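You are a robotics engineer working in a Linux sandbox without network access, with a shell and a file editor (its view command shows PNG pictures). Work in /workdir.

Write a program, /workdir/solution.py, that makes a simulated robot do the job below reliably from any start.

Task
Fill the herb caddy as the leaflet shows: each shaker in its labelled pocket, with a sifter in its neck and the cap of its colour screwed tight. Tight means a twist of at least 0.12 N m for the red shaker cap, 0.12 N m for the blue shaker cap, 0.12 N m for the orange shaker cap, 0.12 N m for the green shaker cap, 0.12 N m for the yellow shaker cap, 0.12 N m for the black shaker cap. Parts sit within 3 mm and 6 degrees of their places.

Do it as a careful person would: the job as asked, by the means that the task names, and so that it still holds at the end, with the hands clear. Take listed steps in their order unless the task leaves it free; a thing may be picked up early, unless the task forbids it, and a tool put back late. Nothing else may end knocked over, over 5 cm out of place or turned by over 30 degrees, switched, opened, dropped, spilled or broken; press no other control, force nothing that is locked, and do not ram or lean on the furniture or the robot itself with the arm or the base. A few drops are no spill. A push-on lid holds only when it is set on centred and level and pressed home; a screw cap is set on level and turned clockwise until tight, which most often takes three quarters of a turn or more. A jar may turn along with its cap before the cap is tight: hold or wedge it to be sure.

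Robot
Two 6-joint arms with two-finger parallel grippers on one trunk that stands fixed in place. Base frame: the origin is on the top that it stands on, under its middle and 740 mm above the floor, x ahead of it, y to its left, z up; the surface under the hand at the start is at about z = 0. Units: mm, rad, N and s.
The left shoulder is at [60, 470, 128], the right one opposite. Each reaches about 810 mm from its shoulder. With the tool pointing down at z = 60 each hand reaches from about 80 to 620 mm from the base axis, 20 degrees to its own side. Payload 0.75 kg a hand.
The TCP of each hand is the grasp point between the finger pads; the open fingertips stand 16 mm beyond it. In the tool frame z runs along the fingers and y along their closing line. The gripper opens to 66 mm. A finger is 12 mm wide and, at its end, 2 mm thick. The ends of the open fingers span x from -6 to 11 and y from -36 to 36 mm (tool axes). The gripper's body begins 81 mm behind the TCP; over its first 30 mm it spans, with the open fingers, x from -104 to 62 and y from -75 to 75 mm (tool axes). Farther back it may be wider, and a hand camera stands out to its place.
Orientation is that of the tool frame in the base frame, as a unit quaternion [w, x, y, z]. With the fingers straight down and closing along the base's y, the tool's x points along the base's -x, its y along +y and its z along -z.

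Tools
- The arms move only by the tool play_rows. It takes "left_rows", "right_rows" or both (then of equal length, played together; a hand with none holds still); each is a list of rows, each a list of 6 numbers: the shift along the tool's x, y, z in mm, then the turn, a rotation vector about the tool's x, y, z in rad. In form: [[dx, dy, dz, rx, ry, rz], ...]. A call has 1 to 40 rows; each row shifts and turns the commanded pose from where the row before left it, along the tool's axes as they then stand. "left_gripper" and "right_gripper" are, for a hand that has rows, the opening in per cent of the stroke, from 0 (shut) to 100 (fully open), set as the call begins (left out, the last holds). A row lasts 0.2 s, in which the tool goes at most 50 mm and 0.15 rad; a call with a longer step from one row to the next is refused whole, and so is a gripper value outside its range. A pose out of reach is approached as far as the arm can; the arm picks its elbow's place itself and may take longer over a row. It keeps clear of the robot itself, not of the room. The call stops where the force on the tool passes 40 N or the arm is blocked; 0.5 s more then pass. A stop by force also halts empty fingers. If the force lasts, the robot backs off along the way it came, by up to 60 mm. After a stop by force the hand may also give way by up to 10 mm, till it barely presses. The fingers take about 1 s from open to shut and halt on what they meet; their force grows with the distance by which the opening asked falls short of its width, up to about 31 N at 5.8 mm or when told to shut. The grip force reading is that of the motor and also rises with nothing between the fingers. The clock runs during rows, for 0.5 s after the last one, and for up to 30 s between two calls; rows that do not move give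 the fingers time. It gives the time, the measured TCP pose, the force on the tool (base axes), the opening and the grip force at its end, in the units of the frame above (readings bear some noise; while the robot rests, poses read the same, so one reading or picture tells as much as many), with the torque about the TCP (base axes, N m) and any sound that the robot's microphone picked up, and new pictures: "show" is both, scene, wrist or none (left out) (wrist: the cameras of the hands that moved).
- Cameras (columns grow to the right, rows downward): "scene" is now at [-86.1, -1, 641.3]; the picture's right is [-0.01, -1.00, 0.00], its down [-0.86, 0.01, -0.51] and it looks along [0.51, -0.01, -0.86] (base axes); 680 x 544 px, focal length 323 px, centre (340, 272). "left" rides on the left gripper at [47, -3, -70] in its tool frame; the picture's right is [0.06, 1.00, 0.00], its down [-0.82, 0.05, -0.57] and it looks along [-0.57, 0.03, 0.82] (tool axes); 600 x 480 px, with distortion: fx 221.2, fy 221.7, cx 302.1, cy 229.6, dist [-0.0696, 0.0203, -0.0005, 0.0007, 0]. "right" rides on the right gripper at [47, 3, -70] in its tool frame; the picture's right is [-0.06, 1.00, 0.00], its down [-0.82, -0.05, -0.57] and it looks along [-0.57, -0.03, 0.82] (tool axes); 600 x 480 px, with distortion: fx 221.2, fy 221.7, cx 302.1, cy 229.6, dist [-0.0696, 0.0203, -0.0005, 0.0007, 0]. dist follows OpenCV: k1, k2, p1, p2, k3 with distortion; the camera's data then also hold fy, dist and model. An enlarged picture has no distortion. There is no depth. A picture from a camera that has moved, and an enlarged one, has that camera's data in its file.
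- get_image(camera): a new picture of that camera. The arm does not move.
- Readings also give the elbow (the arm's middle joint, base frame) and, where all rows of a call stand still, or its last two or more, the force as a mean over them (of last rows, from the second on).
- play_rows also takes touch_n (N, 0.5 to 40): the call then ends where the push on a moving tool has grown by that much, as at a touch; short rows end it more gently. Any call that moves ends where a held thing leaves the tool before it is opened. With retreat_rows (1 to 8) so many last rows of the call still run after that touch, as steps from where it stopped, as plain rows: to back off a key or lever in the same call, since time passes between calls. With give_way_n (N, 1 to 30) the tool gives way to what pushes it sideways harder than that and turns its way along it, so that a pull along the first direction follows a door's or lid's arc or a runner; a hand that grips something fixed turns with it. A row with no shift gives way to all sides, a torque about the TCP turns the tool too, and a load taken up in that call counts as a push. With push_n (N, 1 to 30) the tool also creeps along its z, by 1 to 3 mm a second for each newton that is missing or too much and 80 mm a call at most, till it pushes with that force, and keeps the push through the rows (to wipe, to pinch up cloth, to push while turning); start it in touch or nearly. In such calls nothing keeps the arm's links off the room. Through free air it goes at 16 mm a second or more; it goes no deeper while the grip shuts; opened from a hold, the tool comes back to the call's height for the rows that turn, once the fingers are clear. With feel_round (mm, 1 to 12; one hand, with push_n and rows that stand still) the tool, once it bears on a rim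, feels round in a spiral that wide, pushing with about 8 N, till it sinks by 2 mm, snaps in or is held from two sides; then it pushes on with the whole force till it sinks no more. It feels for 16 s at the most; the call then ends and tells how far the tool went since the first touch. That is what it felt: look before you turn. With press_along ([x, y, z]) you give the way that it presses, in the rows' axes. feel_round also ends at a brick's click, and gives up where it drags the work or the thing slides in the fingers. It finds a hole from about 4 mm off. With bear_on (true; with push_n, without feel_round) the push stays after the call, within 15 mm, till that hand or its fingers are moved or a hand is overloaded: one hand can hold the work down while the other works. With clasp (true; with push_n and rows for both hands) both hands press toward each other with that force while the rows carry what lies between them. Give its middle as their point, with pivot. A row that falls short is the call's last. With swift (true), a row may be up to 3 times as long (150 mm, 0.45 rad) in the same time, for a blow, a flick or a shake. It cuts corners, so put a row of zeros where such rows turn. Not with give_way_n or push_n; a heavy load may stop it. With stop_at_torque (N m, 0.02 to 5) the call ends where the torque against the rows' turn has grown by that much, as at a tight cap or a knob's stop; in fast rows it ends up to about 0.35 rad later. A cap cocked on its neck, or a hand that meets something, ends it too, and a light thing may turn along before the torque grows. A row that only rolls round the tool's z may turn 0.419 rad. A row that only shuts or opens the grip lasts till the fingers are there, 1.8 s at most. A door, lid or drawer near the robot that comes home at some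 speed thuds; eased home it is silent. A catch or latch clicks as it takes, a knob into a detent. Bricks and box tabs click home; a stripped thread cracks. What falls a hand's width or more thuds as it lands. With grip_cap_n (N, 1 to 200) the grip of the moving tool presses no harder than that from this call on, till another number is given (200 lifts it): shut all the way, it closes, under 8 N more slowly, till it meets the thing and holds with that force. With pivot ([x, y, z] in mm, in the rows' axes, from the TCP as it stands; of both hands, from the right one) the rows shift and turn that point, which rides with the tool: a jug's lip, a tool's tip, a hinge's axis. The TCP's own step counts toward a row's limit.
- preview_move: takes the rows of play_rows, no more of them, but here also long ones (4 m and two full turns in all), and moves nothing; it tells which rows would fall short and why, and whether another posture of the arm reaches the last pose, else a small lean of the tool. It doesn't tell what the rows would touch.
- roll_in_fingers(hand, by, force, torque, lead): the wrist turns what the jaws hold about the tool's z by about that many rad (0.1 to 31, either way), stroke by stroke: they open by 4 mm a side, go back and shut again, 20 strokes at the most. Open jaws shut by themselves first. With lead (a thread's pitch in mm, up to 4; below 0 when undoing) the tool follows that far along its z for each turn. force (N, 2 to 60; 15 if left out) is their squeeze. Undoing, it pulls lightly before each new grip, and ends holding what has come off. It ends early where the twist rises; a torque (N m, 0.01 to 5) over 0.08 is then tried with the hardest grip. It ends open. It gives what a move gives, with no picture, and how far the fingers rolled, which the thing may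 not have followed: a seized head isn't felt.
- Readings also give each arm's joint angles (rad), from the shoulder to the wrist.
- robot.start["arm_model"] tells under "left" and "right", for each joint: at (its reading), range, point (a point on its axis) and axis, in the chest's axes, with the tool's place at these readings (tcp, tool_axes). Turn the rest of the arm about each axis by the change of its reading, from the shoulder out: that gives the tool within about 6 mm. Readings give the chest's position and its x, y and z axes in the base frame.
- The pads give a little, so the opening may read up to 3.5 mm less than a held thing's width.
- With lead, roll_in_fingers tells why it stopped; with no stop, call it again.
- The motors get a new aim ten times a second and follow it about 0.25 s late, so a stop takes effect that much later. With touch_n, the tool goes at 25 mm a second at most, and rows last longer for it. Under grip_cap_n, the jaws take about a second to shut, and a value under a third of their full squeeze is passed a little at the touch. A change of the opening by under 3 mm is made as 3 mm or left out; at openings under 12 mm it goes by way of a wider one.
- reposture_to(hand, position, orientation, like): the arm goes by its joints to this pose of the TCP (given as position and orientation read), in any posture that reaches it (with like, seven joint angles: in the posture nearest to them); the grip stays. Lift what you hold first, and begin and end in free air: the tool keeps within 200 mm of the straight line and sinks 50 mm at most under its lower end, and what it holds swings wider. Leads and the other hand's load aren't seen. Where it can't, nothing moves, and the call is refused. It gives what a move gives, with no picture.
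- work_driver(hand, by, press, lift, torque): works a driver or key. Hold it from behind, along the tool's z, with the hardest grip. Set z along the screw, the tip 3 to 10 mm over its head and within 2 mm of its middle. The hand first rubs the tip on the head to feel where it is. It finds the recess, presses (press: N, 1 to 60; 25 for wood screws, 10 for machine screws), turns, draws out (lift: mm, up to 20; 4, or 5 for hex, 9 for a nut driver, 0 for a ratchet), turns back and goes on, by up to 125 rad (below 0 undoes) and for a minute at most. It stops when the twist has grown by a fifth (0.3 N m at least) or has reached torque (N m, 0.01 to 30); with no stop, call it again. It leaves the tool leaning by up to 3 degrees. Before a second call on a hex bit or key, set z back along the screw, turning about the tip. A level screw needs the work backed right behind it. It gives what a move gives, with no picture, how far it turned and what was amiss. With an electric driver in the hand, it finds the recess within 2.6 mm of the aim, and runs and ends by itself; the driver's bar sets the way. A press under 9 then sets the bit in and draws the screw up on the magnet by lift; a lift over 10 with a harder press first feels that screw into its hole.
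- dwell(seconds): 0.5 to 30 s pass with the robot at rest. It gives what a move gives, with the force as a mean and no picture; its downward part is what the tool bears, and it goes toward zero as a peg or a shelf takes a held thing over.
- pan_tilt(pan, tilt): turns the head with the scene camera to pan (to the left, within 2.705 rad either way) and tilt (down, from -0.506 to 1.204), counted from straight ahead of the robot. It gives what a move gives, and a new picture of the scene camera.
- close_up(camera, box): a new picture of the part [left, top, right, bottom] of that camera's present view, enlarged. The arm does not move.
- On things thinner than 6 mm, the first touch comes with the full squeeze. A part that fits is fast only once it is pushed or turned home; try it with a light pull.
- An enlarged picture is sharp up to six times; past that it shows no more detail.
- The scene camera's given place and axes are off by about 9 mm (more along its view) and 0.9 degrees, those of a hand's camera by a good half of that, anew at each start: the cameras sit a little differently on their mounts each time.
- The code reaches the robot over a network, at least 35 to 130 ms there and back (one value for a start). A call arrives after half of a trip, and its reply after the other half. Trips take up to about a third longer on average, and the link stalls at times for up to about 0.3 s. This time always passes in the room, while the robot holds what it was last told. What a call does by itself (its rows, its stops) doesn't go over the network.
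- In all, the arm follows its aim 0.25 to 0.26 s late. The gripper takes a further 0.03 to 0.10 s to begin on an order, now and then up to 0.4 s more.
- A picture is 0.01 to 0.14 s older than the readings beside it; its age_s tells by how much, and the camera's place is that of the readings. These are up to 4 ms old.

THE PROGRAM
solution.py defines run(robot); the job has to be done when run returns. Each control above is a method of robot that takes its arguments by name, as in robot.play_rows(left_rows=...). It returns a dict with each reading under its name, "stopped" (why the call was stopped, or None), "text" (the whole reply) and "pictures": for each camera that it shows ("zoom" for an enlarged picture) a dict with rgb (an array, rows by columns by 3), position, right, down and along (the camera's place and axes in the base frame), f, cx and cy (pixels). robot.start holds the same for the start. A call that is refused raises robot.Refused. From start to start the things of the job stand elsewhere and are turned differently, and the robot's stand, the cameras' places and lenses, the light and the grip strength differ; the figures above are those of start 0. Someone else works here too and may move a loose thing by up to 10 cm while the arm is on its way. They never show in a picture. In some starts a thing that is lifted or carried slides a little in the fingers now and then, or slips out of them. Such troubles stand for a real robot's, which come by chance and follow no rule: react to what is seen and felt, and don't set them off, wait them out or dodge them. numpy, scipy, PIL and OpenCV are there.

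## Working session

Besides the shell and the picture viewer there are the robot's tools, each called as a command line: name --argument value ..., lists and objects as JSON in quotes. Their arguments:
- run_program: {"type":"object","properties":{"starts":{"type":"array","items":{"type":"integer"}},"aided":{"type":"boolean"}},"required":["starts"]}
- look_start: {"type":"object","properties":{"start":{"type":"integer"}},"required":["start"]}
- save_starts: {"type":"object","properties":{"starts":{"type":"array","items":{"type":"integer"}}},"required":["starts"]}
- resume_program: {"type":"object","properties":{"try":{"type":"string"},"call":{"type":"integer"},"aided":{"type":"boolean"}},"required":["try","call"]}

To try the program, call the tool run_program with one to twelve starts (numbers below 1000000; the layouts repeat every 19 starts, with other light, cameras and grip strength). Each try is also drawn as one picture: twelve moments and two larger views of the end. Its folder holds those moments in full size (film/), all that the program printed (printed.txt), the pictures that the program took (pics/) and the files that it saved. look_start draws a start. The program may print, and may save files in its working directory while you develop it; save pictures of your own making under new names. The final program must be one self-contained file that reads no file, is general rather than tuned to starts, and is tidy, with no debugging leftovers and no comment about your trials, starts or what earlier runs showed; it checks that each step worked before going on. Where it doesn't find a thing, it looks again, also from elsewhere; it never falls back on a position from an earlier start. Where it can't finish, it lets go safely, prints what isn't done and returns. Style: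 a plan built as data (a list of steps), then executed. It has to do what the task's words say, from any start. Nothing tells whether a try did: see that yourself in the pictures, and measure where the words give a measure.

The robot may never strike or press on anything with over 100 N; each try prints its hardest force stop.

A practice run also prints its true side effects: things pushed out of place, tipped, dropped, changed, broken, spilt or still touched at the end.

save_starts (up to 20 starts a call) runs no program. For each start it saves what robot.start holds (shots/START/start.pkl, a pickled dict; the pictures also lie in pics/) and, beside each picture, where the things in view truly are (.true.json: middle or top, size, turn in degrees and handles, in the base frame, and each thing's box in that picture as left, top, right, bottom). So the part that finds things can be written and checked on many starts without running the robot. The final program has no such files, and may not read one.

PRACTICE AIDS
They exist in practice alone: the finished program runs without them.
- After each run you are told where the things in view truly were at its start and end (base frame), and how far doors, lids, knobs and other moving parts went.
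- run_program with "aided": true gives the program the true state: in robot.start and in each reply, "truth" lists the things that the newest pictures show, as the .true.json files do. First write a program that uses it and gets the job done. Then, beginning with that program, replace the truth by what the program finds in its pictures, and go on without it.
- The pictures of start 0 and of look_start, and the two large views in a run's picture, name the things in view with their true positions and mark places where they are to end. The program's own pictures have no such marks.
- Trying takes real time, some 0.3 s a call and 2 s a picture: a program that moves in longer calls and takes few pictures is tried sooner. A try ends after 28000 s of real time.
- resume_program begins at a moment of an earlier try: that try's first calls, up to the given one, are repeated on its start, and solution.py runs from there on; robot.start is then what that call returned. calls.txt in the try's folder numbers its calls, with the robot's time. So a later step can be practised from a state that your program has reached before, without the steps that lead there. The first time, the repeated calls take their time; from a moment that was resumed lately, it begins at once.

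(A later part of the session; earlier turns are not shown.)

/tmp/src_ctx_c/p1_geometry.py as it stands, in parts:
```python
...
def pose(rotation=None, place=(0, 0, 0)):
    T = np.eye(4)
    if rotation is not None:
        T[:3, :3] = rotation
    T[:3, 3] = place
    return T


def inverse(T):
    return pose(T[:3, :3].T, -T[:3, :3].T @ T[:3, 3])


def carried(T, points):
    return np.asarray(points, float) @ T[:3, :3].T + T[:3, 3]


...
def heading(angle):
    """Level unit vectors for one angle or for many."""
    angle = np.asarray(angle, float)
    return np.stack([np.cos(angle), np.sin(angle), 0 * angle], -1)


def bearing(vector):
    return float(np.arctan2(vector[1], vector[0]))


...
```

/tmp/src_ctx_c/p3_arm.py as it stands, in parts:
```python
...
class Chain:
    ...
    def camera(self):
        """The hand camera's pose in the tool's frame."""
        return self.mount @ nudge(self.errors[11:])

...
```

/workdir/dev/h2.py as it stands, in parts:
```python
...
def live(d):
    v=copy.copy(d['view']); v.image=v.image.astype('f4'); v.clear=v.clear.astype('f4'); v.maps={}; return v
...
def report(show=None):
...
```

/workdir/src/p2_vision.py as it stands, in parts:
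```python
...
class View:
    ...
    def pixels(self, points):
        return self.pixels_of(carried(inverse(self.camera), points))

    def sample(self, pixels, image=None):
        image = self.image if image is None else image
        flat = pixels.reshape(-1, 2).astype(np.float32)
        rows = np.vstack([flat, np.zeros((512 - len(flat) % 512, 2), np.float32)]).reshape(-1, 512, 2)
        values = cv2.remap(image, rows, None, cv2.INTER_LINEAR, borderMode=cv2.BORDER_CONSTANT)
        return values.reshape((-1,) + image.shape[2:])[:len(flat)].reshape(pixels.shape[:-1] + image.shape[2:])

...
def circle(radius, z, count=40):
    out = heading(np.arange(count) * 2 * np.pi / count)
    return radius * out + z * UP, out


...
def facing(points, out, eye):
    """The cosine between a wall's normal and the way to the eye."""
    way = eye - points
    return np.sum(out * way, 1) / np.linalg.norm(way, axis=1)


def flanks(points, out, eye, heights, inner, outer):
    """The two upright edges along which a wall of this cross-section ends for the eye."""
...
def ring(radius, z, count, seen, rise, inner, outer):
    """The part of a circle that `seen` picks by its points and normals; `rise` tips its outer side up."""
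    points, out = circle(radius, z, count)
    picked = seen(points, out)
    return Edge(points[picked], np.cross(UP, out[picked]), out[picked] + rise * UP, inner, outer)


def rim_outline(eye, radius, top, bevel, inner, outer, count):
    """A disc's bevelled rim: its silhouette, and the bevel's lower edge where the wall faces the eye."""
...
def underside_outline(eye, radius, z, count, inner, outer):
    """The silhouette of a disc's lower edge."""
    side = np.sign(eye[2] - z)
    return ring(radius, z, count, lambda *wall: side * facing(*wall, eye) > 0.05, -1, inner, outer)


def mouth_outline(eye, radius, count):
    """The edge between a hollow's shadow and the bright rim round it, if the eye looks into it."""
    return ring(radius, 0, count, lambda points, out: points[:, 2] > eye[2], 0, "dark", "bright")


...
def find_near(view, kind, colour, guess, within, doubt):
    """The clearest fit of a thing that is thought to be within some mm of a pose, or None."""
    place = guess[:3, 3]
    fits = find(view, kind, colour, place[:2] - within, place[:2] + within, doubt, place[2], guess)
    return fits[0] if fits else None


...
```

View /workdir/pics/m.png

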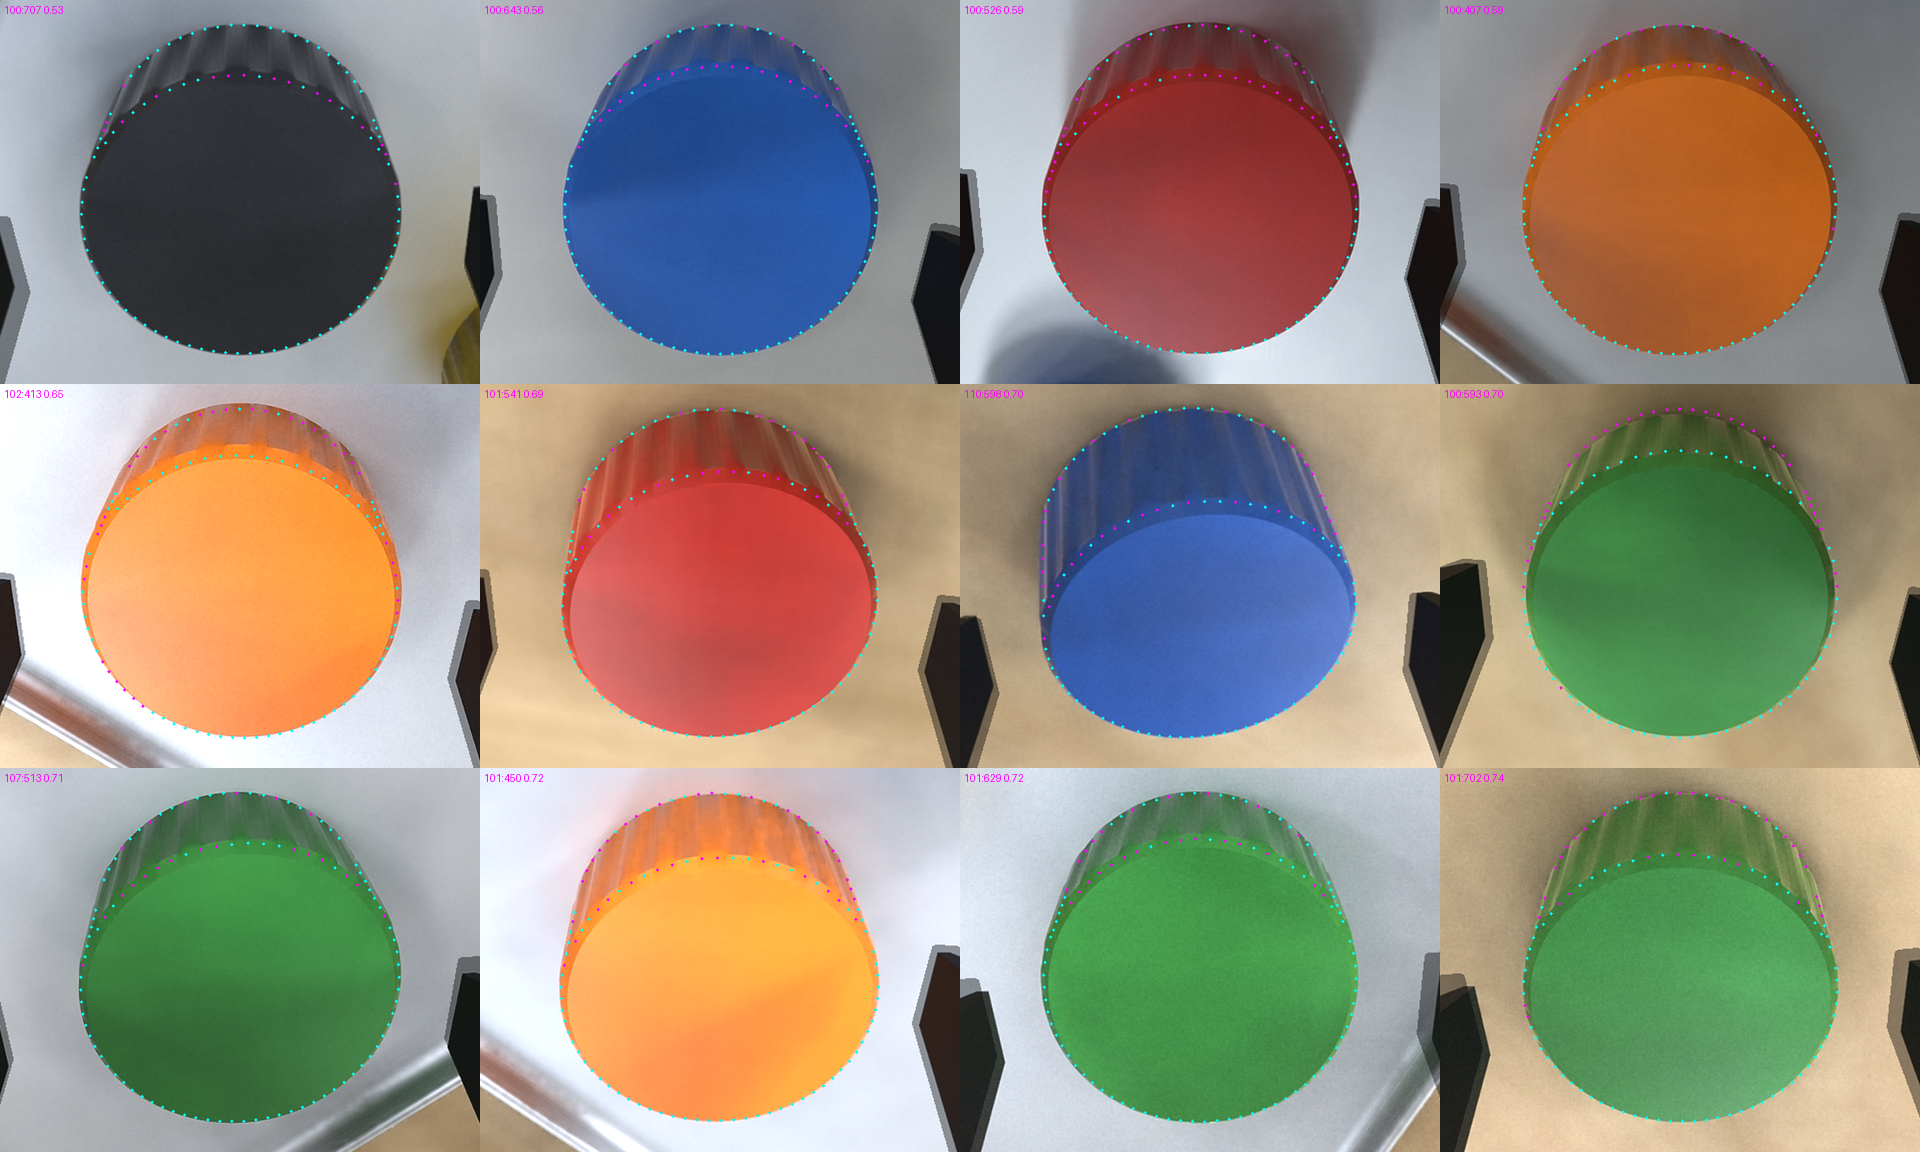

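```bash
cd /workdir && cat > dev/h3.py <<'P'
from h2 import *
import h2
def make(low=(21.65,20.9),top=None,skirt=21.9,lowon=True,flank=True,foot=0.):
    def outline(eye,colour):
        sides=(colour,'not '+colour)
        E=[*(flanks(*circle(skirt,0,72),eye,np.linspace(3,CAP_TOP-4,6),*sides) if flank else []),underside_outline(eye,skirt,foot,72,*sides),mouth_outline(eye,CAP_BORE,48)]
        R=rim_outline(eye,CAP_RADIUS,CAP_TOP,CAP_BEVEL,*sides,72)
        if eye[2]<CAP_TOP: return E+R
        E.append(R[0]); near=lambda *w:facing(*w,eye)>.08
        if lowon: E.append(ring(*low,72,near,-1,colour,'any'))
        if top: E.append(ring(top,CAP_TOP,72,near,0,colour,'any'))
        return E
    return outline
def residuals():
    # signed offsets (mm) of strong edges across the bevel, from silhouette-only fits
    ol.KINDS['cap']=ol.KINDS['cap']._replace(outline=make(lowon=False))
    prof=[];S=np.arange(-4,4.01,.125)
    for d in D:
        if d['type'] not in('sight',) or d['colour']=='black': continue
        v=live(d); f=ol.find_near(v,'cap',d['colour'],d['guess'],8,STANDING)
        if f is None or f.seen<.8: continue
        eye=carried(inverse(f.pose),v.camera[:3,3]); p,out=circle(20.4,CAP_TOP,144); k=facing(p,out,eye)>.3
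        way=(out[k]-UP)
        c=v.sample(v.pixels(carried(f.pose,p[k][:,None]+S[None,:,None]*way[:,None])))
        g=np.linalg.norm(np.gradient(c,axis=1),axis=2).mean(0); prof.append(g/g.max())
    for s,g in zip(S,np.mean(prof,0)):
        if -1.5<s<3: print('%.2f %s'%(s,'#'*int(g*60)))
if __name__=='__main__': residuals()
P
python3 dev/h3.py
```

```text
/workdir/dev/h3.py:25: RuntimeWarning: Mean of empty slice.
  g=np.linalg.norm(np.gradient(c,axis=1),axis=2).mean(0); prof.append(g/g.max())
numpy/_core/_methods.py:136: RuntimeWarning: invalid value encountered in divide
  ret = um.true_divide(
Traceback (most recent call last):
  File "/workdir/dev/h3.py", line 28, in <module>
    if __name__=='__main__': residuals()
                             ~~~~~~~~~^^
  File "/workdir/dev/h3.py", line 27, in residuals
    if -1.5<s<3: print('%.2f %s'%(s,'#'*int(g*60)))
                                        ~~~^^^^^^
ValueError: cannot convert float NaN to integer
```

```bash
cd /workdir && sed -i 's/k=facing(p,out,eye)>.3$/k=facing(p,out,eye)>.2\n        if k.sum()<5: continue/' dev/h3.py && python3 dev/h3.py
```

```text
-1.38 #####
-1.25 #####
-1.12 #####
-1.00 #####
-0.88 #####
-0.75 #####
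-0.62 #####
-0.50 #####
-0.38 #####
-0.25 #####
-0.12 ######
0.00 #######
0.12 ##############
0.25 ############################
0.38 ############################
0.50 ################
0.62 #########
0.75 #######
0.88 #######
1.00 #######
1.12 #######
1.25 ##########
1.38 ####################
1.50 ########################################
1.62 ###################################################
1.75 ##########################################
1.88 ############################
2.00 ######################
2.12 #################
2.25 ##############
2.38 ############
2.50 ############
2.62 ############
2.75 ############
2.88 ############
```

```bash
cd /workdir && cat > dev/h4.py <<'P'
from h3 import *
from multiprocessing import Pool
I=[i for i,d in enumerate(D) if d['type'] in('sight','held','confirm')]
def score(name,outline):
    ol.KINDS['cap']=ol.KINDS['cap']._replace(outline=outline)
    with Pool(2) as p: R=dict(zip(I,p.map(job,I)))
    s=name
    for typ in('sight','held','confirm'):
        J=[i for i in I if D[i]['type']==typ and R[i]]; P=lambda x,q:np.percentile(x,q).round(2)
        toward=[np.degrees(R[i][1].pose[:3,2]@heading(bearing(D[i]['view'].camera[:3,3]-R[i][1].pose[:3,3]))) for i in J]
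        s+=' | %d s%s tw%s sh%s'%(len(J),P([R[i][0].seen for i in J],(5,50)),P(toward,(10,50,90)),P([np.linalg.norm(R[i][2][:3,3]-R[i][3][:3,3]) for i in J],(50,90)))
        if typ=='sight': s+=' z%s'%P([R[i][2][2,3] for i in J],(10,75))
    print(s,flush=True)
if __name__=='__main__':
    score('now ',make())
    score('sil ',make(lowon=False))
    score('low2',make(low=(21.9,20.7)))
    score('top ',make(lowon=False,top=20.7))
    score('both',make(low=(21.9,20.7),top=20.7))
    score('bo s',make(low=(21.7,20.8),top=20.5,skirt=21.5))
P
python3 dev/h4.py
```

```text
now  | 55 s[0.6  0.84] tw[1.16 1.56 2.06] sh[0.44 1.4 ] z[0.09 4.02] | 115 s[0.6  0.78] tw[-1.95  0.52  3.26] sh[0.49 2.15] | 68 s[0.65 0.78] tw[-0.49  1.44  2.2 ] sh[0.59 2.65]
sil  | 56 s[0.73 0.87] tw[0.92 1.66 2.9 ] sh[0.3  1.52] z[0.15 4.38] | 115 s[0.6  0.77] tw[-2.89  1.04  5.12] sh[0.58 2.71] | 68 s[0.63 0.86] tw[0.38 1.36 2.67] sh[0.71 2.4 ]
low2 | 55 s[0.69 0.86] tw[0.34 0.7  1.09] sh[0.28 0.99] z[0.06 4.32] | 115 s[0.61 0.79] tw[-1.69  0.24  3.05] sh[0.68 2.29] | 68 s[0.7  0.84] tw[0.23 0.63 1.23] sh[0.42 1.58]
top  | 56 s[0.73 0.84] tw[0.33 0.79 2.78] sh[0.3  0.86] z[-0.19  4.37] | 115 s[0.59 0.79] tw[-1.66  1.41  4.53] sh[0.42 2.44] | 69 s[0.52 0.83] tw[0.01 0.52 4.39] sh[0.7  2.68]
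both | 55 s[0.68 0.84] tw[0.29 0.7  1.01] sh[0.28 0.85] z[0.1  4.28] | 114 s[0.58 0.8 ] tw[-1.42  0.74  4.2 ] sh[0.47 2.4 ] | 68 s[0.67 0.84] tw[0.   0.39 1.04] sh[0.31 1.82]
bo s | 56 s[0.76 0.86] tw[0.24 0.7  1.25] sh[0.46 1.32] z[0.66 4.9 ] | 113 s[0.61 0.8 ] tw[-1.46  0.48  4.52] sh[0.48 2.5 ] | 67 s[0.66 0.83] tw[-0.02  0.38  1.2 ] sh[0.56 2.11]
```

```bash
cd /workdir && cat > dev/h5.py <<'P'
from h4 import *
score('b f.7',make(low=(21.8,20.8),top=20.6,skirt=21.6,foot=.7))
score('b f1.2',make(low=(21.8,20.8),top=20.6,skirt=21.6,foot=1.2))
score('l f.7',make(low=(21.8,20.8),skirt=21.6,foot=.7))
score('b f.7',make(low=(21.9,20.9),top=20.5,skirt=21.7,foot=.7))
report('held')
P
python3 dev/h5.py | head -4
```

```text
b f.7 | 56 s[0.79 0.87] tw[-0.21  0.25  0.84] sh[0.5  1.73] z[0.93 5.1 ] | 114 s[0.59 0.81] tw[-1.77  0.55  4.37] sh[0.71 2.41] | 68 s[0.68 0.83] tw[-0.35  0.08  0.83] sh[0.63 2.05]
b f1.2 | 56 s[0.78 0.88] tw[-0.25  0.55  1.51] sh[0.61 2.16] z[1.24 5.4 ] | 114 s[0.56 0.79] tw[-1.87  0.66  4.03] sh[0.69 2.73] | 68 s[0.65 0.82] tw[-0.57 -0.02  1.8 ] sh[1.01 2.23]
l f.7 | 55 s[0.76 0.88] tw[-0.1   0.4   1.29] sh[0.66 1.46] z[0.84 5.12] | 115 s[0.6  0.79] tw[-2.    0.57  3.16] sh[0.66 2.66] | 68 s[0.69 0.86] tw[-0.24  0.37  1.08] sh[0.72 2.04]
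b f.7 | 55 s[0.78 0.87] tw[0.01 0.5  1.1 ] sh[0.45 1.71] z[0.53 4.93] | 114 s[0.57 0.81] tw[-1.49  0.73  3.74] sh[0.52 2.2 ] | 67 s[0.67 0.84] tw[-0.17  0.39  1.11] sh[0.51 2.13]Exception ignored on flushing sys.stdout:
BrokenPipeError: [Errno 32] Broken pipe
```

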